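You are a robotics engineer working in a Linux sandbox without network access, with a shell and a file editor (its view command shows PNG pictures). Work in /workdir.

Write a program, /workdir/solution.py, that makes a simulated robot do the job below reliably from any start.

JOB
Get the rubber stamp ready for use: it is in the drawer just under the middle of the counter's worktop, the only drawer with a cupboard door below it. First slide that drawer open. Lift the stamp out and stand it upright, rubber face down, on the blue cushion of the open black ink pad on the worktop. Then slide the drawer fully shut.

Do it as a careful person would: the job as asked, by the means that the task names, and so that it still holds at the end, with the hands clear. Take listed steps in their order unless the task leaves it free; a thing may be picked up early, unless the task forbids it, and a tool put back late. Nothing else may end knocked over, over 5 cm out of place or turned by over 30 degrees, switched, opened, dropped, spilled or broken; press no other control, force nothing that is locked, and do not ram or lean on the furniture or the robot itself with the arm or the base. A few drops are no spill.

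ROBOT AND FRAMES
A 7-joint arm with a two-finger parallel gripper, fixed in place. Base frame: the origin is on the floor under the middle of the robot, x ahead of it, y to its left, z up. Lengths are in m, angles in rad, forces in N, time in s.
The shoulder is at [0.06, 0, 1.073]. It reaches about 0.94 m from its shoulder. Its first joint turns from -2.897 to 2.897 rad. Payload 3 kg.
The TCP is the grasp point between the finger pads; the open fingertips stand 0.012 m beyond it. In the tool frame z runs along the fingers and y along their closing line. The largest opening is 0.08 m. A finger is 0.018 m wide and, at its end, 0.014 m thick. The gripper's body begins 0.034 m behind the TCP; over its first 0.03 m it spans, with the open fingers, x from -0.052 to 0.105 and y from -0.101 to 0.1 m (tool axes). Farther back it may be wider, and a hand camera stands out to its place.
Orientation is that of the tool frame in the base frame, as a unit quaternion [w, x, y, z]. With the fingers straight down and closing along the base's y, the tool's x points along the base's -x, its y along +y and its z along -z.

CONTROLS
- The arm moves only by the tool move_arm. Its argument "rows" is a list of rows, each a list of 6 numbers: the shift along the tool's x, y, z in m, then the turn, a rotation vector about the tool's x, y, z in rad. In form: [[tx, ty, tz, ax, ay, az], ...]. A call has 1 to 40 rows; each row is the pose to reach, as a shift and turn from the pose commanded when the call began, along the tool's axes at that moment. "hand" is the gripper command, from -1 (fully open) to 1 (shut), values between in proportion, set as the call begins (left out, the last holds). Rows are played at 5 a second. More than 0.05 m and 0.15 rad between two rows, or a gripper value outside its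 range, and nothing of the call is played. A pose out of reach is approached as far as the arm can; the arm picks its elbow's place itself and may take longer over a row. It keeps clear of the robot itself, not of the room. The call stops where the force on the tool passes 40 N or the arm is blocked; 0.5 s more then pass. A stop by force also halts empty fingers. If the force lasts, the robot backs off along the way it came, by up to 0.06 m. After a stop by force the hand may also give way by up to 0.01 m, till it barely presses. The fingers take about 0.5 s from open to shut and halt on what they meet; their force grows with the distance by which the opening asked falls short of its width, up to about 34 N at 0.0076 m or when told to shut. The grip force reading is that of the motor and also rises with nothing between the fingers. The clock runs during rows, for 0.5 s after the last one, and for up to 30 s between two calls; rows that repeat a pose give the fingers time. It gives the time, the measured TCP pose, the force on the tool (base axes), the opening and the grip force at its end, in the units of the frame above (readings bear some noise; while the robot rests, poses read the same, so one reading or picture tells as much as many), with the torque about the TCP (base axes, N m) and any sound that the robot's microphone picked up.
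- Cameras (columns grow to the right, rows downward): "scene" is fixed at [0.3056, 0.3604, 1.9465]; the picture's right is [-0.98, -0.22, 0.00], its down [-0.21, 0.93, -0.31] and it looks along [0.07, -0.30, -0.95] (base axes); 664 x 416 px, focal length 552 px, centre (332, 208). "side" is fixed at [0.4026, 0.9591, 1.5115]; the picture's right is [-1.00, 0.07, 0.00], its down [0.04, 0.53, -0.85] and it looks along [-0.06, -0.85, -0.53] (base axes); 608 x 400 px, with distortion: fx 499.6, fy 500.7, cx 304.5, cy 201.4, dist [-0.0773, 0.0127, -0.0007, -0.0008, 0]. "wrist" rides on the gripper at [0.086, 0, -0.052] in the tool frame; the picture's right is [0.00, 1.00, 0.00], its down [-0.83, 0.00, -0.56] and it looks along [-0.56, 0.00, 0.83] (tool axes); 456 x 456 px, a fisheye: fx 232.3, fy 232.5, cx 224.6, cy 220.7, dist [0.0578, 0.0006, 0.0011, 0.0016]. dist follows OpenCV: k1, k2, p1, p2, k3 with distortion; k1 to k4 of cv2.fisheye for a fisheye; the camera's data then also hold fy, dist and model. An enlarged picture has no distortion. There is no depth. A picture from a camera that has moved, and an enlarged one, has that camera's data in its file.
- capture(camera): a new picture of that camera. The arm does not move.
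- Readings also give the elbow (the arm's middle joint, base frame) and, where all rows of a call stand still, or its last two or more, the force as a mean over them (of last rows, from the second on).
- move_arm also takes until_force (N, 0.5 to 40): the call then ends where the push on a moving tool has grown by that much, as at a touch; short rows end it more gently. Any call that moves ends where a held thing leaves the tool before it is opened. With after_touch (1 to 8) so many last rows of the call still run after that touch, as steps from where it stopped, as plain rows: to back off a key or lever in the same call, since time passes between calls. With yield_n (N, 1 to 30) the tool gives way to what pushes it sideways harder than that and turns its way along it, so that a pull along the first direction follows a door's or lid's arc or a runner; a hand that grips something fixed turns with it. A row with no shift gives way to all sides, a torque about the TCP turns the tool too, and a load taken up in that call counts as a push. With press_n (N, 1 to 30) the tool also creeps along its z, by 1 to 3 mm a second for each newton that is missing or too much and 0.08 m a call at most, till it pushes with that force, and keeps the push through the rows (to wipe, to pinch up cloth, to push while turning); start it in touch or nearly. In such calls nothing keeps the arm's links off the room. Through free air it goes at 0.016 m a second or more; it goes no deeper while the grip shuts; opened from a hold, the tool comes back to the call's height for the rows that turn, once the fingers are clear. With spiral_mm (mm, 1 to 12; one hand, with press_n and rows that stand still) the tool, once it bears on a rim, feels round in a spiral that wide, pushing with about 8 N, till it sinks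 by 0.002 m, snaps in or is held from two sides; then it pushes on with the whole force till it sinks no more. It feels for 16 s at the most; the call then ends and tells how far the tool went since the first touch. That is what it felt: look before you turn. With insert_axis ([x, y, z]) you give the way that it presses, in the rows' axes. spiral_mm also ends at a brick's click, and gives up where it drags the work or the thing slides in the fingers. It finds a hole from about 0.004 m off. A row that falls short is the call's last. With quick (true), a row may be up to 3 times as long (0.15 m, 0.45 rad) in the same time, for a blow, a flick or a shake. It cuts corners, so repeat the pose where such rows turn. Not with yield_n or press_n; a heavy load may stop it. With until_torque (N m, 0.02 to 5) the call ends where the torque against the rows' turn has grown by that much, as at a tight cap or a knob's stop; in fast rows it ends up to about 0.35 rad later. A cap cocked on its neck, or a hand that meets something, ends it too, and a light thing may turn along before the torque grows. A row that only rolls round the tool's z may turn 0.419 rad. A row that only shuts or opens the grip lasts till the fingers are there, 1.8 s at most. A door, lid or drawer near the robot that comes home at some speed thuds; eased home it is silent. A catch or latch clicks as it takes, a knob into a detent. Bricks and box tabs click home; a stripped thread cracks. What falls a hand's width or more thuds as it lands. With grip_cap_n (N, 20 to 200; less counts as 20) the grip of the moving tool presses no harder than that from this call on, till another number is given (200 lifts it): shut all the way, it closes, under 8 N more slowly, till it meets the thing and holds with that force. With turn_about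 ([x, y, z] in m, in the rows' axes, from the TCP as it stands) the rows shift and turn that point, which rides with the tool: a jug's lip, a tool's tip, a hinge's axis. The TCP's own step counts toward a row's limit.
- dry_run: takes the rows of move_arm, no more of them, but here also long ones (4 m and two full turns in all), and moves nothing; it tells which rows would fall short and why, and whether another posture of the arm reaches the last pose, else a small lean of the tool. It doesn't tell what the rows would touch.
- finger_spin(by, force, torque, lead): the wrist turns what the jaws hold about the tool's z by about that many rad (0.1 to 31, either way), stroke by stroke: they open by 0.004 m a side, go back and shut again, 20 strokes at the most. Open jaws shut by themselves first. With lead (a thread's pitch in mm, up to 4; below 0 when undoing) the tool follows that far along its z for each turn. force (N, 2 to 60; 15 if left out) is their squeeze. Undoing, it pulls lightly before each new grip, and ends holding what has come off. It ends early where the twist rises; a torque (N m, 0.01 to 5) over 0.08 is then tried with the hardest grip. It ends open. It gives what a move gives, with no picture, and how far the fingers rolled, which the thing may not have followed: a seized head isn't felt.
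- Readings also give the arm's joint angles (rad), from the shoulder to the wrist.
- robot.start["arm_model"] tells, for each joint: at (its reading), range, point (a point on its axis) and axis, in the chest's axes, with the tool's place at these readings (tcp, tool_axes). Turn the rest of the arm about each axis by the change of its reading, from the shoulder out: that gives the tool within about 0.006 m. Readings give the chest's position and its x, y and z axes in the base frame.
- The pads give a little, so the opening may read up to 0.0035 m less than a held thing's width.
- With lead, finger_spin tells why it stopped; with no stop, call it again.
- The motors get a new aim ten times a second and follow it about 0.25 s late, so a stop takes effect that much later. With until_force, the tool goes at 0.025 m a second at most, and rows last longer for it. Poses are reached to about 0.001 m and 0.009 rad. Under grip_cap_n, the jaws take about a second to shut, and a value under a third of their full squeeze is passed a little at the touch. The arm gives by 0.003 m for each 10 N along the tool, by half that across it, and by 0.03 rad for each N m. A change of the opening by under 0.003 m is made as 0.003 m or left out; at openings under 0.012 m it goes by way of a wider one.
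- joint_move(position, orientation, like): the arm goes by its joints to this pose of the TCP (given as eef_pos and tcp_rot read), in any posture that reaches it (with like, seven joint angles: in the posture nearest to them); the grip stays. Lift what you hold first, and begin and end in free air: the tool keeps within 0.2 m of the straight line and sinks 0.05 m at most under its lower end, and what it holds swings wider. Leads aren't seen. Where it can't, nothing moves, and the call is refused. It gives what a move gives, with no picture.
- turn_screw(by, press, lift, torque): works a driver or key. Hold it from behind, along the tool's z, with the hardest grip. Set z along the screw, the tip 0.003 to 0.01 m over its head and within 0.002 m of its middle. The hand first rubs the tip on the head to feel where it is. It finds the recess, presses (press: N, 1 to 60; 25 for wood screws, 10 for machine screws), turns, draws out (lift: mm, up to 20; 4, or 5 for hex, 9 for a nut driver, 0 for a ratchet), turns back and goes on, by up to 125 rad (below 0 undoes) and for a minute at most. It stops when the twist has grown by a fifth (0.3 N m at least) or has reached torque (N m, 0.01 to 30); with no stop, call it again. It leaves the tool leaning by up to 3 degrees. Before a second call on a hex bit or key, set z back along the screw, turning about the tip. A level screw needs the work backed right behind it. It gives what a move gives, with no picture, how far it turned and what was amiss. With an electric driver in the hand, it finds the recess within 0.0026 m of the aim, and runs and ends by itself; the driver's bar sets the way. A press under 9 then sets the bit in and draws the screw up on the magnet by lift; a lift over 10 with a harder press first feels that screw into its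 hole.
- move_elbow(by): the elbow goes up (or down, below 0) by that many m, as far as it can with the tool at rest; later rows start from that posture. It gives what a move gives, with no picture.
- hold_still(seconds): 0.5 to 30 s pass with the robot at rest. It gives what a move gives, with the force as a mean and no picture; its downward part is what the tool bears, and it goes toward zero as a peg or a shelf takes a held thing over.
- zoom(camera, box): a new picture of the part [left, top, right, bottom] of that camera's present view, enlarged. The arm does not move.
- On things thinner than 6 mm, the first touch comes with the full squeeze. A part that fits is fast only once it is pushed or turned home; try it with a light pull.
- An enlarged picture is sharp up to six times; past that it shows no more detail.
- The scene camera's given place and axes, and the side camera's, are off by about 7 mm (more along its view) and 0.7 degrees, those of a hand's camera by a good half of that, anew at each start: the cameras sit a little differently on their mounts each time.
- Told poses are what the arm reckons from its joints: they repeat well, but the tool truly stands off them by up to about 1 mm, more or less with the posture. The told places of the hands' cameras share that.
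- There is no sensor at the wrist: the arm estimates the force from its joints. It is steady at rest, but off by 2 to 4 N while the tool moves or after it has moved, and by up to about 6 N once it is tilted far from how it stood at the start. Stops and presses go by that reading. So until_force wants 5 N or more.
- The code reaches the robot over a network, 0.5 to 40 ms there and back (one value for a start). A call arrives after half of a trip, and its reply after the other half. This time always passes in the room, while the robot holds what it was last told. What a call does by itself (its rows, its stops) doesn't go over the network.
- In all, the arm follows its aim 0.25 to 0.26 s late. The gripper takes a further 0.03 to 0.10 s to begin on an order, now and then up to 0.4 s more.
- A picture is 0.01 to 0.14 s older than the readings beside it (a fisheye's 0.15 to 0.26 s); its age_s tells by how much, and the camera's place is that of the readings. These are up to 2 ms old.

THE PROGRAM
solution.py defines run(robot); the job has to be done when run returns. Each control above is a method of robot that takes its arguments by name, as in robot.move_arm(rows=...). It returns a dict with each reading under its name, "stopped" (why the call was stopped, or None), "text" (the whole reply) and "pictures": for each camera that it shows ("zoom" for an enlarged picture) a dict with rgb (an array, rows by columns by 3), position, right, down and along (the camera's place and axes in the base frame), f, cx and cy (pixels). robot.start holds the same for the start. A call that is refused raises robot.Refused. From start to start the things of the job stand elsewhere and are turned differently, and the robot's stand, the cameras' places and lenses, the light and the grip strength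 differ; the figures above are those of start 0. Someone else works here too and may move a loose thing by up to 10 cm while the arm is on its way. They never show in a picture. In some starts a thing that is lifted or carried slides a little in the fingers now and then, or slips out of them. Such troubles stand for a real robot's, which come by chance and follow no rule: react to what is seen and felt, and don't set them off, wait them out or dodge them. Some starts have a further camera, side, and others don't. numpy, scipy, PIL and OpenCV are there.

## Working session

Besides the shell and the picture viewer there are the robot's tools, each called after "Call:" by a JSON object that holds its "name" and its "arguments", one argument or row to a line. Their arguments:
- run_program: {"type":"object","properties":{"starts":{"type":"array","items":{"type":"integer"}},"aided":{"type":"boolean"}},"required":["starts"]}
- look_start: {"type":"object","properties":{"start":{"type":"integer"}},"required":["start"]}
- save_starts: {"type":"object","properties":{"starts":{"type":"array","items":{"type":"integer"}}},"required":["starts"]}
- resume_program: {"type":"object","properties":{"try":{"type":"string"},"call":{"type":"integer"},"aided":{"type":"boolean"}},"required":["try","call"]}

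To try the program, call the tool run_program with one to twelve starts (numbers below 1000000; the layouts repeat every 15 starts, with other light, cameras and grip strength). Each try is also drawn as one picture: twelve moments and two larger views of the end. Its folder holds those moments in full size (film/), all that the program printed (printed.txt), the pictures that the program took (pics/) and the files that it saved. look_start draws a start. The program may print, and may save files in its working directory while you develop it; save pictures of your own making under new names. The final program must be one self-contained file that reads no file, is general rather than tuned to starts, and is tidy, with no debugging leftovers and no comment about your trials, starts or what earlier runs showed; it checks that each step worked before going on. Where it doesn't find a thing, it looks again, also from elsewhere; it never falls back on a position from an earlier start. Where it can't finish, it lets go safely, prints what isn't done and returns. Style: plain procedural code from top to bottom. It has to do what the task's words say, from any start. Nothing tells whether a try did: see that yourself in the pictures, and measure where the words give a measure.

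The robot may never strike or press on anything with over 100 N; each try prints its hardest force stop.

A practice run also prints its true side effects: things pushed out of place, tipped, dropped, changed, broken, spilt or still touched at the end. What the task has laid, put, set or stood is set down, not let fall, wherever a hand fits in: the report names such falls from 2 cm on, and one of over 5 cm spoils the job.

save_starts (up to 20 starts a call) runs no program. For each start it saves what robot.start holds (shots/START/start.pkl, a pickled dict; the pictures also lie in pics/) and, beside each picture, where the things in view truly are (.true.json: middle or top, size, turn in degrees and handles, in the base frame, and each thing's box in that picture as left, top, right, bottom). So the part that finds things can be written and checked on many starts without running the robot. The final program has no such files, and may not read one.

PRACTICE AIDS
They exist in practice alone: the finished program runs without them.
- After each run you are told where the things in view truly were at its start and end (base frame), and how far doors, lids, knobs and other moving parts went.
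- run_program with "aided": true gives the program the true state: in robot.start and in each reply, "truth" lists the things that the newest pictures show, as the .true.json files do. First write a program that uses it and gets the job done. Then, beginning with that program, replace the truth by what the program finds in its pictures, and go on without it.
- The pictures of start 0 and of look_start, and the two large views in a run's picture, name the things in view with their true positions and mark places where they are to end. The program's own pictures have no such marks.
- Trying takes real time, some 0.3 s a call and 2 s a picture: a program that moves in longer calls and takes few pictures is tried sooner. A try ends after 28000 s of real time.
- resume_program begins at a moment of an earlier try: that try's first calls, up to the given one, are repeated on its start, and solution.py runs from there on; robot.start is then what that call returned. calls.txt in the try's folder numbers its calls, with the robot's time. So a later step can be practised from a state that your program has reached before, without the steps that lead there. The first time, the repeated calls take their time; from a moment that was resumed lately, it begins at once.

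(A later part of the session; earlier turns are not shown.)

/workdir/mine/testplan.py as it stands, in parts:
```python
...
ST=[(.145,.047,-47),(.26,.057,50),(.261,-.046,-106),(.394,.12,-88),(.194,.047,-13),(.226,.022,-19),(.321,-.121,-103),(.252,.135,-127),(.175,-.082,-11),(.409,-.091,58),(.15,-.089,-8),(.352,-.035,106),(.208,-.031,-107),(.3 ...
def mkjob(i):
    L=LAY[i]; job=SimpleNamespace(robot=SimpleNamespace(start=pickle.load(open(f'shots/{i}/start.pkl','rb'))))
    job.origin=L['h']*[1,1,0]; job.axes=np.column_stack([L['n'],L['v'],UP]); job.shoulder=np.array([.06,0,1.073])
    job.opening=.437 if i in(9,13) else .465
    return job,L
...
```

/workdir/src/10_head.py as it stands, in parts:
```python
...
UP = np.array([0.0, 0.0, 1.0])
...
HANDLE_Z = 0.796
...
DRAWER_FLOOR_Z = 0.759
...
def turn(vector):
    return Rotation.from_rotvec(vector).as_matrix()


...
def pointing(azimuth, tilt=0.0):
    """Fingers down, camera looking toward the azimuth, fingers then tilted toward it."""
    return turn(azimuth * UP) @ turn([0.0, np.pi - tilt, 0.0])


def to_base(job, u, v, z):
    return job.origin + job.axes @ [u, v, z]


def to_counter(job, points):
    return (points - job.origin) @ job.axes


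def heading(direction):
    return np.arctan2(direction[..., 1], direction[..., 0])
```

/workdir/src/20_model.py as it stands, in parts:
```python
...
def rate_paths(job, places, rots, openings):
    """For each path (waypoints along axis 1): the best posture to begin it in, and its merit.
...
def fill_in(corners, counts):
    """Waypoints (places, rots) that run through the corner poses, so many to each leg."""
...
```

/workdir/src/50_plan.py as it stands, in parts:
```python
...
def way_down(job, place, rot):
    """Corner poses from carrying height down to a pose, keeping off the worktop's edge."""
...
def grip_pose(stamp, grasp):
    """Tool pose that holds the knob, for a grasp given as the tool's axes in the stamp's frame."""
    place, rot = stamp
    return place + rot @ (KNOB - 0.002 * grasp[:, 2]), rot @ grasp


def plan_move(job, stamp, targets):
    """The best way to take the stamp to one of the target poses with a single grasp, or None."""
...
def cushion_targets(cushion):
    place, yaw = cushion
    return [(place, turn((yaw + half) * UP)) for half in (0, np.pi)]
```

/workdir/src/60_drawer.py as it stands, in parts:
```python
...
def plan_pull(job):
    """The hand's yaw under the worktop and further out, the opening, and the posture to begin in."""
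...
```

View /workdir/mine/a.png

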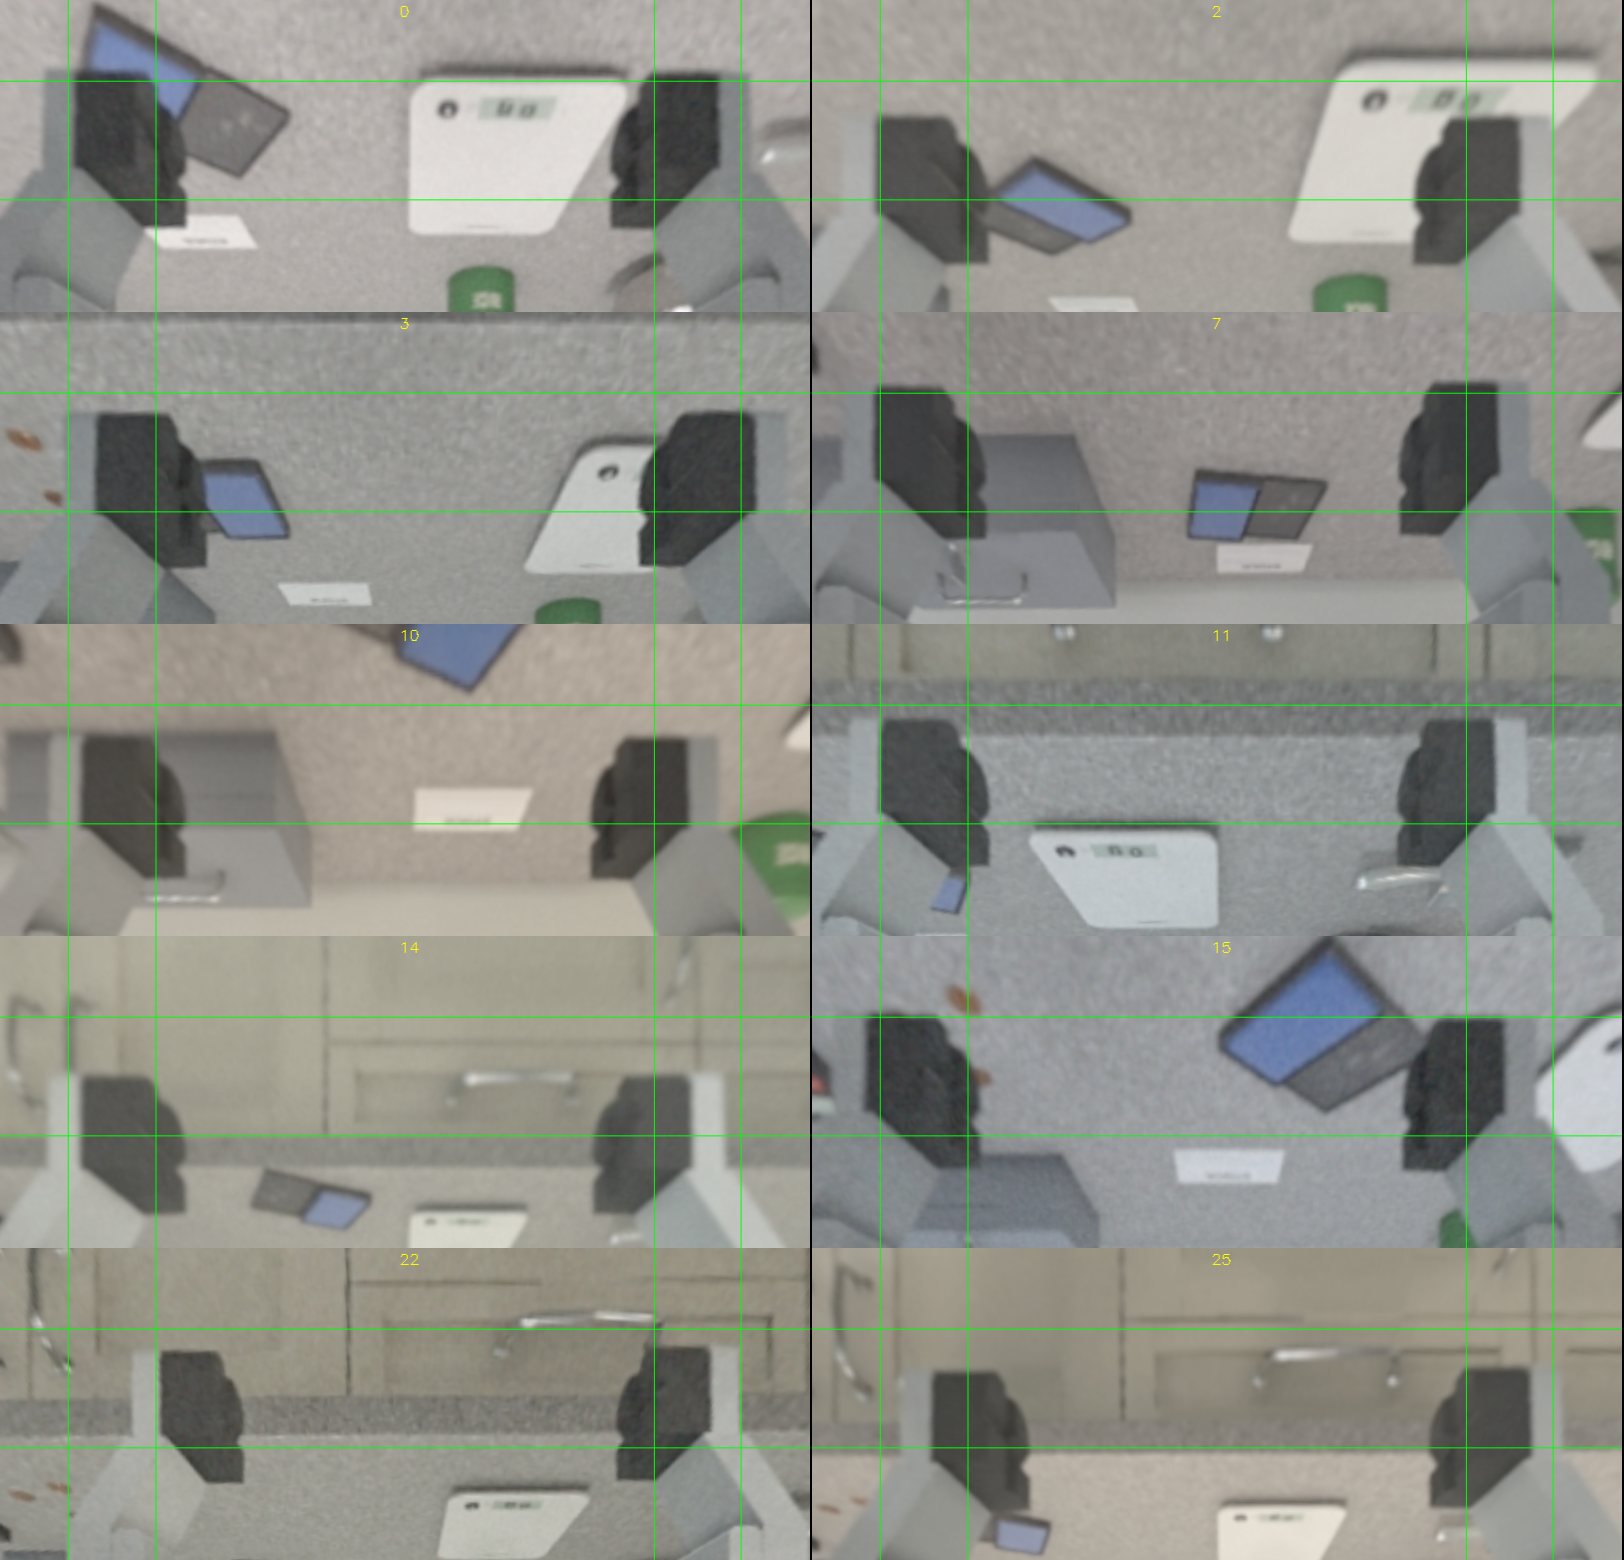

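```bash
cd /workdir && ls . src mine runs | head -100 && cat src/10_head.py src/20_model.py src/30_move.py
```

```text
.:
mine
pics
runs
shots
solution.py
src
start0

mine:
a.png
aided.py
all_scene.png
all_side.png
all_wrist.png
base.py
dbg.py
feas.py
feas2.py
geo.py
kin.py
lay.py
sheet.py
testplan.py
testpull.py

runs:
002_start1
003_start0
004_start0
004_start9
005_start1
005_start2
005_start3
005_start4
005_start5
005_start9
006_start10
006_start11
006_start12
006_start13
006_start14
006_start6
006_start7
006_start8
007_start2
010_start0
011_start11
011_start9

src:
10_head.py
20_model.py
30_move.py
50_plan.py
60_drawer.py
"""Open the middle drawer, stand the rubber stamp on the ink pad's cushion, shut the drawer."""
from itertools import product
from types import SimpleNamespace

import cv2
import numpy as np
from scipy import ndimage
from scipy.optimize import minimize
from scipy.spatial.transform import Rotation

UP = np.array([0.0, 0.0, 1.0])

# The counter, in m. Its frame has the origin on the floor under the middle of the shut drawer's
# handle, u pointing into the counter, v to the left and z up.
WORKTOP_Z = 0.910
EDGE_U = -0.010
HANDLE_Z = 0.796
FRONT_U = 0.040
DRAWER_FLOOR_Z = 0.759
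DRAWER_HALF_WIDTH = 0.204
DRAWER_TRAVEL = 0.465

# The ink pad's cushion, and the stamp, whose frame is on its rubber face with x along the block.
CUSHION_Z = 0.924
CUSHION_SIZE = np.array([0.096, 0.058])
BLOCK_HALF = np.array([0.031, 0.016])
KNOB = np.array([0.0, 0.0, 0.0615])

CARRY_Z = 1.025
REGRIP_AT = 0.15
STAND = np.array([[-0.2, -0.13, 0.68], [0.165, 0.215, 0.74]])


# ---------------------------------------------------------------- geometry

def unit(a):
    return a / np.linalg.norm(a, axis=-1, keepdims=True)


def turn(vector):
    return Rotation.from_rotvec(vector).as_matrix()


def turn_between(first, second):
    """Rotation vector, in base axes, that takes the first orientation to the second."""
    return Rotation.from_matrix(second @ np.swapaxes(first, -1, -2)).as_rotvec()


def pointing(azimuth, tilt=0.0):
    """Fingers down, camera looking toward the azimuth, fingers then tilted toward it."""
    return turn(azimuth * UP) @ turn([0.0, np.pi - tilt, 0.0])


def to_base(job, u, v, z):
    return job.origin + job.axes @ [u, v, z]


def to_counter(job, points):
    return (points - job.origin) @ job.axes


def heading(direction):
    return np.arctan2(direction[..., 1], direction[..., 0])


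# ---------------------------------------------------------------- arm model and clearance

def forward(job, q):
    """Tool places, tool axes, joint points and joint axes for rows of joint angles."""
    model = job.robot.start["arm_model"]
    chest = np.array(job.robot.start["chest position"])
    rot, shift = np.tile(np.eye(3), (len(q), 1, 1)), np.zeros((len(q), 3))
    points, axes = [], []
    for i, (point, axis) in enumerate(zip(chest + model["point"], np.array(model["axis"]))):
        points.append(rot @ point + shift)
        axes.append(rot @ axis)
        rot = rot @ turn((q[:, i:i + 1] - model["at"][i]) * axis)
        shift = points[-1] - rot @ point
    tool = rot @ np.transpose(model["tool_axes"])
    return rot @ (chest + model["tcp"]) + shift, tool, np.stack(points, 1), np.stack(axes, 1)


def inverse(job, q, place, rot, steps, centring=0.0):
    """Joint angles near q that reach the poses, and which of them do."""
    low, high = np.transpose(job.robot.start["arm_model"]["range"])
    for step in range(steps):
        at, tool, points, axes = forward(job, q)
        error = np.hstack([place - at, 0.3 * turn_between(tool, rot)])
        jac_t = np.concatenate([np.cross(axes, at[:, None] - points), 0.3 * axes], 2)
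        jac = jac_t.transpose(0, 2, 1)
        pull = -((2 * q - high - low) / (high - low)) ** 3 * centring * (step < steps - 4)
        wanted = error[:, :, None] - jac @ pull[:, :, None]
        change = pull + (jac_t @ np.linalg.solve(jac @ jac_t + 1e-4 * np.eye(6), wanted))[:, :, 0]
        change /= np.maximum(1, np.abs(change).max(1, keepdims=True) / 0.4)
        q = np.clip(q + change, low, high)
    return q, np.linalg.norm(error, axis=1) < 0.002


def hand_outline():
    """Points on the edges of the gripper's body and of its two cameras, in the tool frame."""
    body = product([-0.019, 0.019], np.linspace(-0.101, 0.101, 15), [-0.034, -0.058, -0.083, -0.108])
    sensor = product([-0.052], [-0.017, 0, 0.017], [-0.045, -0.063, -0.082])
    camera = [(x, y, z) for x, z in [(0.074, -0.06), (0.096, -0.048), (0.109, -0.07), (0.09, -0.084)]
              for y in (-0.015, 0.015)]
    boss = product([-0.025, 0.025], [-0.09, -0.065], [-0.13, -0.15])
    return np.array([*body, *sensor, *camera, *boss])


def box_distance(points, boxes):
    boxes = np.array(boxes, float)
    outside = [np.maximum(np.maximum(low - points, points - high), 0) for low, high in boxes]
    return np.sqrt(np.min([np.einsum("...i,...i", d, d) for d in outside], 0))


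def clearance(job, q, opening):
    """Least distance of the hand and arm from the furniture and from the robot's own stand."""
    at, tool, points, axes = forward(job, q)
    elbow, wrist, along, across = points[:, 3], points[:, 4], axes[:, 4], axes[:, 5]
    balls = [(at - back * tool[:, :, 2], 0.046) for back in (0.13, 0.17, 0.21, 0.25)]
    balls += [(wrist + side * across, 0.057) for side in (0.0, 0.04, 0.08)]
    balls += [(wrist + 0.085 * across - back * along, 0.045) for back in (0.07, 0.14)]
    balls += [(wrist - 0.21 * along, 0.068), (wrist - 0.28 * along, 0.068), (elbow, 0.11)]
    hand = at[:, None] + hand_outline() @ tool.transpose(0, 2, 1)
    parts = np.concatenate([np.stack([centre for centre, _ in balls], 1), hand], 1)
    radii = np.r_[[radius for _, radius in balls], np.zeros(hand.shape[1])]
    front, side = FRONT_U - opening, DRAWER_HALF_WIDTH
    furniture = [
        [(EDGE_U, -2, 0.87), (1, 2, WORKTOP_Z)],
        [(0.08, -2, 0.87), (1, 2, CUSHION_Z)],
        [(0, -2, 0), (1, -0.38, 0.87)], [(0, 0.38, 0), (1, 2, 0.87)],
        [(FRONT_U, -2, 0), (1, -side, 0.87)], [(FRONT_U, side, 0), (1, 2, 0.87)],
        [(FRONT_U, -side, 0), (1, side, 0.72)],
        [(front, -side, 0.72), (1, side, DRAWER_FLOOR_Z)],
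        [(front, -side - 0.016, 0.72), (1, -side, 0.845)],
        [(front, side, 0.72), (1, side + 0.016, 0.845)],
        [(front, -0.238, 0.72), (front + 0.027, 0.238, 0.868)]]
    own = [STAND, [(-0.19, 0.145, 0.7), (-0.14, 0.195, 2.0)]]
    room = np.minimum(box_distance(to_counter(job, parts), furniture), box_distance(parts, own))
    trunk = box_distance(parts, [[(0.02, 0, 0.74), (0.06, 0, 1.07)]]) - 0.1
    return (np.minimum(room, trunk) - radii).min(1)


def rate_paths(job, places, rots, openings):
    """For each path (waypoints along axis 1): the best posture to begin it in, and its merit.

    The merit runs from 0 (cannot be done) to 1 (ample room in the joints and around the arm)."""
    low, high = np.transpose(job.robot.start["arm_model"]["range"])
    wrists = [(0, 1.0, 0.5), (0, 1.0, -2.2), (-1.6, 1.3, 1.0), (-1.6, 1.3, -2.0), (1.6, 1.3, -0.8)]
    path = np.repeat(np.arange(len(places)), len(wrists))
    q = np.zeros((len(path), 7)) + [0, 0.4, 0, 2.0, 0, 0, 0]
    q[:, 0] = heading(places[path, 0] - job.shoulder)
    q[:, 4:] = np.tile(wrists, (len(places), 1))
    q, reached = inverse(job, q, places[path, 0], rots[path, 0], 30, centring=0.15)
    first, merit = q.copy(), 1.0 * (reached & (q[:, 1] > -1.0))
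    for k, opening in enumerate(openings):
        live = np.flatnonzero(merit > 0)
        if len(live) == 0:
            break
        new, reached = inverse(job, q[live], places[path[live], k], rots[path[live], k], 5)
        slack = np.minimum(new - low, high - new).min(1)
        merits = [merit[live], reached & (np.abs(new - q[live]).max(1) < 0.5),
                  (slack - 0.08) / 0.3, (new[:, 3] - 0.6) / 0.4,
                  (clearance(job, new, opening) - 0.003) / 0.025]
        q[live], merit[live] = new, np.min(merits, 0).clip(0)
    ease = np.abs(first[:, 2]) + np.abs(first[:, 4])
    best = (merit - 0.02 * ease * (merit > 0)).reshape(len(places), -1).argmax(1)
    best += np.arange(len(places)) * len(wrists)
    return first[best], merit[best]


def fill_in(corners, counts):
    """Waypoints (places, rots) that run through the corner poses, so many to each leg."""
    places, rots = [corners[0][0]], [corners[0][1]]
    for (p0, r0), (p1, r1), count in zip(corners, corners[1:], counts):
        for part in np.arange(1, count + 1) / count:
            places.append(p0 + part * (p1 - p0))
            rots.append(turn(part * turn_between(r0, r1)) @ r0)
    return np.array(places), np.array(rots)


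# ---------------------------------------------------------------- moving

def note(job, reply, aim=None):
    """Keep the newest readings and the pose that the next rows are counted from."""
    w, x, y, z = reply["tcp_rot"]
    job.reading = reply
    job.pose = np.array(reply["eef_pos"]), Rotation.from_quat([x, y, z, w]).as_matrix()
    arrived = aim is not None and not reply["stopped"] and np.linalg.norm(job.pose[0] - aim[0]) < 0.006
    if arrived and np.linalg.norm(job.pose[0] - aim[0]) < 0.002:
        job.pose = aim
    return arrived


def as_rows(job, places, rots):
    place, rot = job.pose
    return np.hstack([(places - place) @ rot, Rotation.from_matrix(rot.T @ rots).as_rotvec()]).tolist()


def go(job, place, rot=None, step=0.03, **options):
    """Move the tool along a straight line; tells whether it arrived."""
    rot = job.pose[1] if rot is None else rot
    size = max(np.linalg.norm(place - job.pose[0]) / step, np.linalg.norm(turn_between(job.pose[1], rot)) / 0.1)
    places, rots = fill_in([job.pose, (place, rot)], [int(size) + 1])
    for i in range(1, len(places), 40):
        part = places[i:i + 40], rots[i:i + 40]
        reply = job.robot.move_arm(rows=as_rows(job, *part), **options)
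        log("go", part[0][-1], options, reply)  #DBG
        if not note(job, reply, (part[0][-1], part[1][-1])):
            return False
    return True


def go_through(job, corners, step=0.03):
    for place, rot in corners:
        if not go(job, place, rot, step):
            raise RuntimeError("the arm was stopped on its way")


def set_jaws(job, gap, **options):
    """Drive the jaws to that opening (0 grips) and give the opening that they come to."""
    reply = job.robot.move_arm(rows=[[0.0] * 6] * 3, hand=1 - gap / 0.04, **options)
    log("jaws", gap, options, reply)  #DBG
    note(job, reply, job.pose)
    return reply["finger_gap"]


def swing_to(job, posture):
    """Take the empty hand to a posture by the joints, over a raised posture where that is safer."""
    now = np.array(job.reading["joint angles"])
    routes = []
    for part, lean, unfold in [(0.5, 0, 0), *product((0.2, 0.5, 0.8), (0.15, 0.35, 0), (0, 0.25, 0.5))]:
        via = now + part * (posture - now) - [0, lean, 0, unfold, 0, 0, 0]
        path = np.vstack([np.linspace(now, via, 13)[1:], np.linspace(via, posture, 13)[1:]])
        routes.append((min(clearance(job, path, job.opening)[1:-2].min(), 0.04) - 0.01 * (lean + unfold), path))
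    room, path = max(routes, key=lambda route: route[0])
    log("swing", room, posture)  #DBG
    if room < 0.0:
        raise RuntimeError("no clear way for the arm")
    far = np.abs(posture - now).max() > 1.0
    for q in path[5::6] if far else path[11::12]:
        place, rot, _, _ = forward(job, q[None])
        x, y, z, w = Rotation.from_matrix(rot[0]).as_quat()
        reply = job.robot.joint_move(position=place[0].tolist(), orientation=[w, x, y, z], like=q.tolist())
        log("jm", place[0], q, reply)  #DBG
        note(job, reply)
        if reply["stopped"]:
            raise RuntimeError("the arm was stopped on its way")


def view_from(job, place, rot):
    """Take the empty hand to a pose in free air; tells whether it can get there."""
    postures, merits = rate_paths(job, place[None, None], rot[None, None], [job.opening])
    if merits[0] > 0:
        swing_to(job, postures[0])
    return merits[0] > 0
```

```bash
cd /workdir && cat src/50_plan.py src/60_drawer.py mine/aided.py mine/dbg.py
```

```text
# ---------------------------------------------------------------- planning the stamp's moves

def way_down(job, place, rot):
    """Corner poses from carrying height down to a pose, keeping off the worktop's edge."""
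    near = place - 0.04 * rot[:, 2]
    u, v, z = to_counter(job, near)
    if place[2] < WORKTOP_Z:
        u = min(u, EDGE_U - 0.09)
    return [(to_base(job, u, v, max(z, CARRY_Z)), rot), (near, rot), (place, rot)]


def way_across(job, start, end):
    """Corner poses of a carry that stays over the drawer and the worktop."""
    (u0, v0, _), (u1, v1, _) = to_counter(job, start[0]), to_counter(job, end[0])
    gate = (start[0] + end[0]) / 2
    if (u0 < EDGE_U + 0.04) != (u1 < EDGE_U + 0.04) or abs(v1 - v0) > 2 * DRAWER_HALF_WIDTH:
        gate = to_base(job, EDGE_U + 0.06, np.clip((v0 + v1) / 2, -0.15, 0.15), gate[2])
    return [(gate, turn(turn_between(start[1], end[1]) / 2) @ start[1]), end]


def grip_pose(stamp, grasp):
    """Tool pose that holds the knob, for a grasp given as the tool's axes in the stamp's frame."""
    place, rot = stamp
    return place + rot @ (KNOB - 0.002 * grasp[:, 2]), rot @ grasp


def plan_move(job, stamp, targets):
    """The best way to take the stamp to one of the target poses with a single grasp, or None."""
    standing = stamp[1][2, 2] > 0.9
    azimuths = np.arange(0, 360, 15 if standing else 90)
    tilts = (0, 20, 35, 45, 53, -20, -35, -45) if standing else (-90, 90, 45, 53)
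    options = []
    for azimuth, tilt, target in product(azimuths, tilts, targets):
        grasp = pointing(np.radians(azimuth), np.radians(tilt))
        pick, put = grip_pose(stamp, grasp), grip_pose(target, grasp)
        if max(pick[1][2, 2], put[1][2, 2]) > -0.55:
            continue
        down, lower = way_down(job, *pick), way_down(job, *put)
        corners = down + down[1::-1] + way_across(job, down[0], lower[0]) + lower[1:]
        swing = np.linalg.norm(turn_between(pick[1], put[1]))
        cost = 0.003 * abs(tilt) + 0.1 * (tilt < 0) + 0.05 * swing
        options.append((grasp, target, cost, *fill_in(corners, [4, 1, 1, 4, 6, 6, 2, 1])))
    if not options:
        return None
    grasps, ends, costs, places, rots = zip(*options)
    postures, merits = rate_paths(job, np.array(places), np.array(rots), [job.opening] * len(places[0]))
    best = np.argmax(np.where(merits > 0, merits - costs, -9))
    if merits[best] == 0:
        return None
    return SimpleNamespace(grasp=grasps[best], target=ends[best], posture=postures[best], merit=merits[best])


def cushion_targets(cushion):
    place, yaw = cushion
    return [(place, turn((yaw + half) * UP)) for half in (0, np.pi)]


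# ---------------------------------------------------------------- the drawer

def handle_pose(job, opening, yaw, back=0.0):
    """Level hand with one finger over the bar and one under it; a yawed hand grips off centre."""
    off = -0.05 * yaw if abs(yaw) > 0.4 else 0.0
    rot = job.axes @ turn(yaw * UP) @ turn([np.copysign(np.pi / 2, yaw), 0, 0]) @ pointing(0, np.pi / 2)
    return to_base(job, 0.125 * abs(off) - opening, off, job.bar_z) - back * rot[:, 2], rot


def widest_opening(job):
    """How far the drawer comes out before it nears its end stop or the robot's stand."""
    rim = np.array([(x, y, 0) for x in np.linspace(*STAND[:, 0], 40) for y in np.linspace(*STAND[:, 1], 40)])
    u, v, _ = to_counter(job, rim).T
    return min(DRAWER_TRAVEL, FRONT_U - 0.014 - u[np.abs(v) < 0.26].max(initial=-9))


def plan_pull(job):
    """The hand's yaw under the worktop and further out, the opening, and the posture to begin in."""
    side = -np.copysign(1, -to_counter(job, job.shoulder)[1])
    pairs = [(side * a, side * b) for a, b in product((0.01, 0.17, 0.35), (0.01, 0.17, 0.35, 0.6, 0.85, 1.05))]
    for opening in widest_opening(job) - np.arange(0, 0.2, 0.015):
        paths = []
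        for first, second in pairs:
            end = handle_pose(job, opening, second, 0.03)
            corners = [handle_pose(job, 0, first, 0.1), handle_pose(job, 0, first),
                       handle_pose(job, REGRIP_AT, first), handle_pose(job, REGRIP_AT, second),
                       handle_pose(job, opening, second), end, (end[0] + 0.08 * UP, end[1])]
            paths.append(fill_in(corners, [2, 3, 4, 6, 1, 2]))
        openings = np.interp(range(19), [2, 5, 9, 15], [0, REGRIP_AT, REGRIP_AT, opening])
        postures, merits = rate_paths(job, *map(np.array, zip(*paths)), openings)
        costs = [0.25 * (first != second) + 0.1 * abs(second) for first, second in pairs]
        best = np.argmax(np.where(merits > 0, merits - costs, -9))
        log("pull", opening, np.round(merits, 2), pairs[best], postures[best])  #DBG
        if merits[best] > 0.15:
            return *pairs[best], opening, postures[best]
    raise RuntimeError("the drawer's handle is out of reach")


def take_handle(job, yaw):
    """From just in front of the bar, slide the fingers over it and shut them."""
    if not go(job, *handle_pose(job, job.opening, yaw), step=0.01, until_force=12):
        raise RuntimeError("the hand met something at the handle")
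    if not 0.007 < set_jaws(job, 0, yield_n=6) < 0.016:
        raise RuntimeError("the fingers missed the handle")


def slide_drawer(job, opening):
    """Slide the held drawer, easing it into and out of motion so that nothing in it topples."""
    start, first = job.pose[0], job.opening
    count = int(abs(opening - first) / 0.013) + 6
    parts = (1 - np.cos(np.pi * np.arange(1, count + 1) / count)) / 2
    places = start + np.outer(parts * (first - opening), job.axes[:, 0])
    reply = job.robot.move_arm(rows=as_rows(job, places, np.array([job.pose[1]] * count)), yield_n=8)
    log("slide", opening, reply)  #DBG
    note(job, reply)
    job.opening = first - (job.pose[0] - start) @ job.axes[:, 0]
    if reply["finger_gap"] < 0.007:
        raise RuntimeError("the handle slipped out of the fingers")


def change_grip(job, yaw):
    set_jaws(job, 0.04)
    take_handle(job, yaw)


def leave_handle(job):
    set_jaws(job, 0.05)
    place, rot = job.pose
    go_through(job, [(place - (0.03 + 0.07 * (job.opening < 0.05)) * rot[:, 2], rot)])
    go_through(job, [(job.pose[0] + 0.08 * UP, rot)])


def open_drawer(job):
    first, second, opening, posture = plan_pull(job)
    swing_to(job, posture)
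    set_jaws(job, 0.05)
    take_handle(job, first)
    if second != first:
        slide_drawer(job, REGRIP_AT)
        change_grip(job, second)
    slide_drawer(job, opening)
    leave_handle(job)
    job.yaws, job.handle_posture = (first, second), np.array(job.reading["joint angles"])


def shut_drawer(job):
    first, second = job.yaws
    set_jaws(job, 0.05)
    swing_to(job, job.handle_posture)
    go_through(job, [handle_pose(job, job.opening, second, 0.03)])
    take_handle(job, second)
    if second != first:
        slide_drawer(job, REGRIP_AT)
        change_grip(job, first)
    slide_drawer(job, 0.008)
    start = job.pose[0]
    go(job, start + (job.opening + 0.008) * job.axes[:, 0], step=0.001, until_force=12)
    job.opening -= (job.pose[0] - start) @ job.axes[:, 0]
    log("shut", job.opening)  #DBG
    leave_handle(job)


def true_thing(reply, name, key):
    for t in reply["truth"]:
        if name in t["name"] and key in t:
            return t

def true_stamp(job, tag):
    t = true_thing(job.robot.capture(camera="wrist"), "stamp", "centre")
    log("STAMP", tag, t, "tcp", job.pose[0])
    if t is None: return None
    return np.array([*t["centre"][:2], t["foot_top_z"][0]]), turn(np.radians(t["yaw"]) * UP)

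def run(robot):
    job = SimpleNamespace(robot=robot, opening=0.0, bar_z=HANDLE_Z)
    job.shoulder = np.array(robot.start["chest position"]) + robot.start["arm_model"]["point"][0]
    note(job, robot.start)
    d = true_thing(robot.start, "drawer", "axis"); n = -unit(np.array(d["axis"]))
    job.origin = np.array(d["handles"][0]) * [1, 1, 0]; job.axes = turn(heading(n) * UP)
    az = heading(n)
    view_from(job, to_base(job, -0.22, -0.05, 1.15), pointing(az))
    robot.capture(camera="wrist")
    open_drawer(job)
    set_jaws(job, 0.08)
    view_from(job, to_base(job, -0.12, 0, 1.1), pointing(az))
    stamp = true_stamp(job, "first")
    pad = true_thing(robot.capture(camera="scene"), "pad", "top") or true_thing(robot.start, "pad", "top")
    move = plan_move(job, stamp, cushion_targets((np.array(pad["top"]), np.radians(pad["yaw"]))))
    log(move)
    swing_to(job, move.posture)
    stamp = true_stamp(job, "hover") or stamp
    down = way_down(job, *grip_pose(stamp, move.grasp))
    go_through(job, down[:2])
    stamp = true_stamp(job, "near") or stamp
    down = way_down(job, *grip_pose(stamp, move.grasp))
    go_through(job, down[1:], 0.01)
    set_jaws(job, 0)
    true_stamp(job, "gripped")
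    go_through(job, down[1::-1], 0.02)
    true_stamp(job, "lifted")
    lower = way_down(job, *grip_pose(move.target, move.grasp))
    go_through(job, way_across(job, down[0], lower[0]), 0.02)
    true_stamp(job, "carried")
    log("PAD", pad, true_thing(robot.capture(camera="scene"), "pad", "top"))
    go_through(job, [(lower[2][0] + 0.012 * UP, lower[2][1])], 0.01)
    go(job, lower[2][0] - 0.006 * UP, step=0.001, until_force=6)
    true_stamp(job, "down")
    set_jaws(job, 0.08)
    go_through(job, lower[1::-1], 0.02)
    true_stamp(job, "left")
    shut_drawer(job)
np.set_printoptions(precision=3, suppress=True, linewidth=250)
def log(*a):
    out = []
    for x in a:
        if isinstance(x, dict) and "eef_pos" in x:
            extra = [l for l in x["text"].split("\n") if l.split(":")[0] not in ("time_s", "eef_pos", "tcp_rot", "contact_force", "moment", "finger_gap", "grasp_force", "joint angles", "elbow", "chest position", "chest axes", "mean force") and not l.startswith("joints allow")]
            out.append(f'-> t={x["time_s"]} {x["eef_pos"]} F={x["contact_force"]} gap={x["finger_gap"]} q={x["joint angles"]} {x["stopped"] or ""} {extra or ""}')
        elif isinstance(x, float): out.append("%.4f" % x)
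        else: out.append(str(x))
    open("log.txt", "a").write(" ".join(out) + "\n")
```

```bash
cd /workdir && cat mine/geo.py mine/lay.py mine/testplan.py mine/sheet.py
```

```text
import json, numpy as np, cv2
def load(path):
    c=json.load(open(path[:-4]+'.json'))
    c={k:(np.array(v) if isinstance(v,list) else v) for k,v in c.items()}
    c['rgb']=cv2.imread(path)[:,:,::-1].copy()
    return c
def ray(c,px):
    px=np.atleast_2d(np.array(px,float))
    K=np.array([[c['f'],0,c['cx']],[0,c.get('fy',c['f']),c['cy']],[0,0,1]])
    if c.get('model')=='fisheye': n=cv2.fisheye.undistortPoints(px[:,None],K,np.array(c['dist']))[:,0]
    else: n=cv2.undistortPoints(px[:,None],K,np.array(c.get('dist',np.zeros(5)),float))[:,0]
    return c['along']+n[:,:1]*c['right']+n[:,1:]*c['down']
def hit(c,px,axis,val):
    d=ray(c,px); t=(val-c['position'][axis])/d[:,axis]
    return c['position']+t[:,None]*d
def project(c,X):
    X=np.asarray(X,float); d=X-c['position']
    x,y,z=d@c['right'],d@c['down'],d@c['along']
    k=c.get('dist'); fy=c.get('fy',c['f'])
    if c.get('model')=='fisheye':
        r=np.hypot(x,y)+1e-12; t=np.arctan2(r,z); t2=t*t
        s=t*(1+t2*(k[0]+t2*(k[1]+t2*(k[2]+t2*k[3]))))/r; a,b=x*s,y*s; ok=t<1.02
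    else:
        a,b=x/np.maximum(z,1e-6),y/np.maximum(z,1e-6); ok=(z>0)&(a*a+b*b<2.5)
        if k is not None:
            r2=np.minimum(a*a+b*b,4); s=1+r2*(k[0]+r2*(k[1]+r2*k[4]))
            a,b=a*s+2*k[2]*a*b+k[3]*(r2+2*a*a),b*s+k[2]*(r2+2*b*b)+2*k[3]*a*b
    return np.where(ok,c['cx']+c['f']*a,-9),np.where(ok,c['cy']+fy*b,-9)
def ortho(c,o,a,b,ra,rb,res):
    A,B=np.meshgrid(np.arange(*ra,res),np.arange(*rb,res))
    u,v=project(c,np.array(o)+A[...,None]*np.array(a)+B[...,None]*np.array(b))
    return cv2.remap(c['rgb'],u.astype(np.float32),v.astype(np.float32),cv2.INTER_LINEAR)
import json,glob,numpy as np
LAY=[]
for s in range(15):
    T={}
    for f in glob.glob(f'/workdir/shots/{s}/pics/*.true.json'):
        for t in json.load(open(f))['things']:
            T[t['name']+('T' if 'top' in t else '')]=t
    d=T['left counter cupboard drawer']; n=-np.array(d['axis']); n/=np.linalg.norm(n)
    LAY.append(dict(h=np.array(d['handles'][0]),n=n,v=np.cross([0,0,1],n),pad=np.array(T['ink padT']['top']),yaw=T['ink padT']['yaw']))
import sys,time,pickle; sys.path.insert(0,'mine')
from lay import LAY
for f in ('10_head','20_model','50_plan'): exec(open(f'src/{f}.py').read())
np.set_printoptions(precision=2,suppress=True,linewidth=200)
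ST=[(.145,.047,-47),(.26,.057,50),(.261,-.046,-106),(.394,.12,-88),(.194,.047,-13),(.226,.022,-19),(.321,-.121,-103),(.252,.135,-127),(.175,-.082,-11),(.409,-.091,58),(.15,-.089,-8),(.352,-.035,106),(.208,-.031,-107),(.385,.088,-162),(.249,-.124,-43)]
def mkjob(i):
    L=LAY[i]; job=SimpleNamespace(robot=SimpleNamespace(start=pickle.load(open(f'shots/{i}/start.pkl','rb'))))
    job.origin=L['h']*[1,1,0]; job.axes=np.column_stack([L['n'],L['v'],UP]); job.shoulder=np.array([.06,0,1.073])
    job.opening=.437 if i in(9,13) else .465
    return job,L
if __name__=='__main__':
  for i in range(15):
    job,L=mkjob(i); d,v,yaw=ST[i]
    stamp=(to_base(job,d-job.opening,v,DRAWER_FLOOR_Z),turn(np.radians(yaw)*UP))
    t=time.time(); m=plan_move(job,stamp,cushion_targets((L['pad'],np.radians(L['yaw']))))
    if m is None: print(i,None); continue
    R=stamp[1]@m.grasp; R2=m.target[1]@m.grasp
    print(i,'merit %.2f'%m.merit,'az rel n %.0f -> %.0f'%tuple(np.degrees(heading(np.cross(r[:,1],UP)@job.axes)) for r in (R,R2)),'tilt %.0f'%np.degrees(-np.arcsin(R[2,0])),m.posture,'%.1fs'%(time.time()-t))
import sys, cv2, numpy as np
def sheet(out, files, cols=3, w=600, h=None):
    ims=[]
    for f in files:
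        im=cv2.imread(f) if isinstance(f,str) else f
        H=h or w
        s=min(w/im.shape[1],H/im.shape[0])
        im=cv2.resize(im,None,fx=s,fy=s,interpolation=cv2.INTER_CUBIC if s>1 else cv2.INTER_AREA)
        c=np.zeros((H,w,3),np.uint8); c[:im.shape[0],:im.shape[1]]=im[:H,:w]
        if isinstance(f,str): cv2.putText(c,f.replace('runs/','').replace('/pics/',' ')[:-4],(4,16),0,0.5,(0,255,255),1)
        ims.append(c)
    while len(ims)%cols: ims.append(np.zeros_like(ims[0]))
    cv2.imwrite(out,np.vstack([np.hstack(ims[i:i+cols]) for i in range(0,len(ims),cols)]))
if __name__=='__main__':
    sheet(sys.argv[1],sys.argv[4:],int(sys.argv[2]),int(sys.argv[3]))
```

```bash
cd /workdir && sed -i 's/\[0.165, 0.215, 0.74\]/[0.160, 0.214, 0.74]/' src/10_head.py && sed -i 's/FRONT_U - 0.014 - u/FRONT_U - 0.008 - u/' src/60_drawer.py && sed -i 's/tilts = (0, 20, 35, 45, 53, -20, -35, -45)/tilts = (0, 20, 35, 45, 53, -20, -35, -45, -55, -65)/; s/> -0.55:/> -0.4:/' src/50_plan.py && cat > mine/testplan2.py <<'E'
import sys; sys.path.insert(0,'mine')
exec(open('mine/testplan.py').read().split("if __name__")[0])
exec(open('src/60_drawer.py').read())
def log(*a): pass
for i in range(15):
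    job,L=mkjob(i); d,v,yaw=ST[i]; job.bar_z=HANDLE_Z
    t=time.time(); a,b,job.opening,q=plan_pull(job); t1=time.time()-t
    stamp=(to_base(job,d-job.opening,v,DRAWER_FLOOR_Z),turn(np.radians(yaw)*UP))
    t=time.time(); m=plan_move(job,stamp,cushion_targets((L['pad'],np.radians(L['yaw']))))
    print(i,'pull',a,b,'%.3f'%job.opening,'%.1fs'%t1,'stamp u %.3f'%(d-job.opening),end=' ')
    if m is None: print(i,None); continue
    R=stamp[1]@m.grasp; R2=m.target[1]@m.grasp
    print('merit %.2f'%m.merit,'az rel n %.0f -> %.0f'%tuple(np.degrees(heading(np.cross(r[:,1],UP)@job.axes)) for r in (R,R2)),'tilt %.0f'%np.degrees(-np.arcsin(R[2,0])),m.posture,'%.1fs'%(time.time()-t))
E
python3 mine/testplan2.py
```

```text
0 pull -0.17 -0.17 0.465 0.2s stamp u -0.320 merit 0.81 az rel n 163 -> 169 tilt 0 [ 0.93 -0.32  0.02  2.54  0.01  0.92 -1.9 ] 3.2s
1 pull -0.01 -0.01 0.465 0.2s stamp u -0.205 merit 1.00 az rel n 95 -> 87 tilt 0 [ 0.29  0.22  0.12  1.9  -0.03  1.02 -0.46] 3.8s
2 pull -0.01 -0.01 0.465 0.2s stamp u -0.204 merit 1.00 az rel n -16 -> -51 tilt 0 [ 1.15  0.04  0.01  2.14 -0.    0.96  1.45] 4.3s
3 pull -0.01 -0.01 0.450 0.2s stamp u -0.056 merit 0.45 az rel n -148 -> 121 tilt -55 [ 0.93  0.3  -0.06  1.96 -1.76  0.25 -1.18] 2.0s
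4 pull -0.01 -0.01 0.465 0.2s stamp u -0.271 merit 1.00 az rel n 122 -> 59 tilt 0 [-0.44 -0.01  0.03  2.2   0.    0.95 -0.96] 4.8s
5 pull -0.01 -0.01 0.465 0.2s stamp u -0.239 merit 1.00 az rel n -19 -> -22 tilt 0 [ 1.51  0.3  -0.16  1.8   0.05  1.05  1.66] 3.7s
6 pull -0.17 -0.17 0.465 0.2s stamp u -0.144 merit 0.90 az rel n 77 -> 127 tilt 0 [ 0.45 -0.21 -0.05  2.43 -0.01  0.92 -0.94] 2.8s
7 pull -0.01 -0.01 0.465 0.2s stamp u -0.213 merit 1.00 az rel n 83 -> 22 tilt 45 [ 1.28  0.32 -0.    1.98  1.11  0.13 -1.23] 2.8s
8 pull -0.01 -0.01 0.450 0.2s stamp u -0.275 merit 0.93 az rel n 139 -> 41 tilt 20 [ 0.83 -0.26  0.01  2.5   0.43  0.96 -1.85] 3.4s
9 pull -0.01 -1.05 0.446 0.2s stamp u -0.037 merit 0.88 az rel n 163 -> 99 tilt -65 [ 1.05 -0.08  0.    2.47 -2.07  0.59 -0.73] 2.0s
10 pull -0.01 -0.01 0.465 0.2s stamp u -0.315 merit 0.88 az rel n -158 -> -177 tilt 20 [ 1.09 -0.1   0.01  2.28  0.24  1.24 -2.54] 2.7s
11 pull -0.01 -0.01 0.350 0.1s stamp u 0.002 11 None
12 pull -0.01 -0.01 0.465 0.1s stamp u -0.257 merit 1.00 az rel n 43 -> -38 tilt 20 [ 1.37 -0.    0.05  2.28 -0.38  0.62  0.95] 3.1s
13 pull -0.01 -0.85 0.446 0.1s stamp u -0.061 merit 0.92 az rel n 18 -> 61 tilt 35 [ 1.36  0.19 -0.    2.15 -0.63  0.25  0.83] 2.1s
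14 pull -0.01 -0.01 0.465 0.2s stamp u -0.216 merit 0.90 az rel n 107 -> 123 tilt 0 [ 1.13 -0.18 -0.    2.4  -0.    0.92 -0.74] 3.4s
```

```bash
cd /workdir && cat > mine/t11.py <<'E'
import sys; sys.path.insert(0,'mine')
exec(open('mine/testplan.py').read().split("if __name__")[0])
i=11
job,L=mkjob(i); d,v,yaw=ST[i]; job.opening=0.35
print('shoulder in counter',to_counter(job,job.shoulder),'pad',to_counter(job,L['pad']),L['yaw'],np.degrees(heading(L['n'])))
stamp=(to_base(job,d-job.opening,v,DRAWER_FLOOR_Z),turn(np.radians(yaw)*UP))
for tilt in (-50,-55,-60,-65,-70,-75,45,53,60):
    row=[]
    for az in range(0,360,15):
        g=stamp[1].T@job.axes@pointing(np.radians(az),np.radians(tilt))
        p,r=grip_pose(stamp,g)
        q,m=rate_paths(job,p[None,None],r[None,None],[job.opening])
        dn=way_down(job,p,r); P,R=fill_in(dn,[4,1])
        q2,m2=rate_paths(job,P[None],R[None],[job.opening]*len(P))
        if m[0]>0: row.append('%d:%.2f/%.2f'%(az,m[0],m2[0]))
    print(tilt,*row)
E
python3 mine/t11.py
```

```text
shoulder in counter [-0.42 -0.45  1.07] pad [ 0.21 -0.29  0.92] 145.0 -0.0
-50 180:0.16/0.16
-55 180:0.15/0.15
-60 165:0.05/0.05 180:0.17/0.17 195:0.05/0.05
-65 165:0.24/0.24 180:0.42/0.42 195:0.24/0.24
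-70 165:0.48/0.28 180:0.51/0.18 195:0.48/0.28
-75 150:0.29/0.00 165:0.16/0.00 195:0.16/0.00 210:0.17/0.00
45
53
60
```

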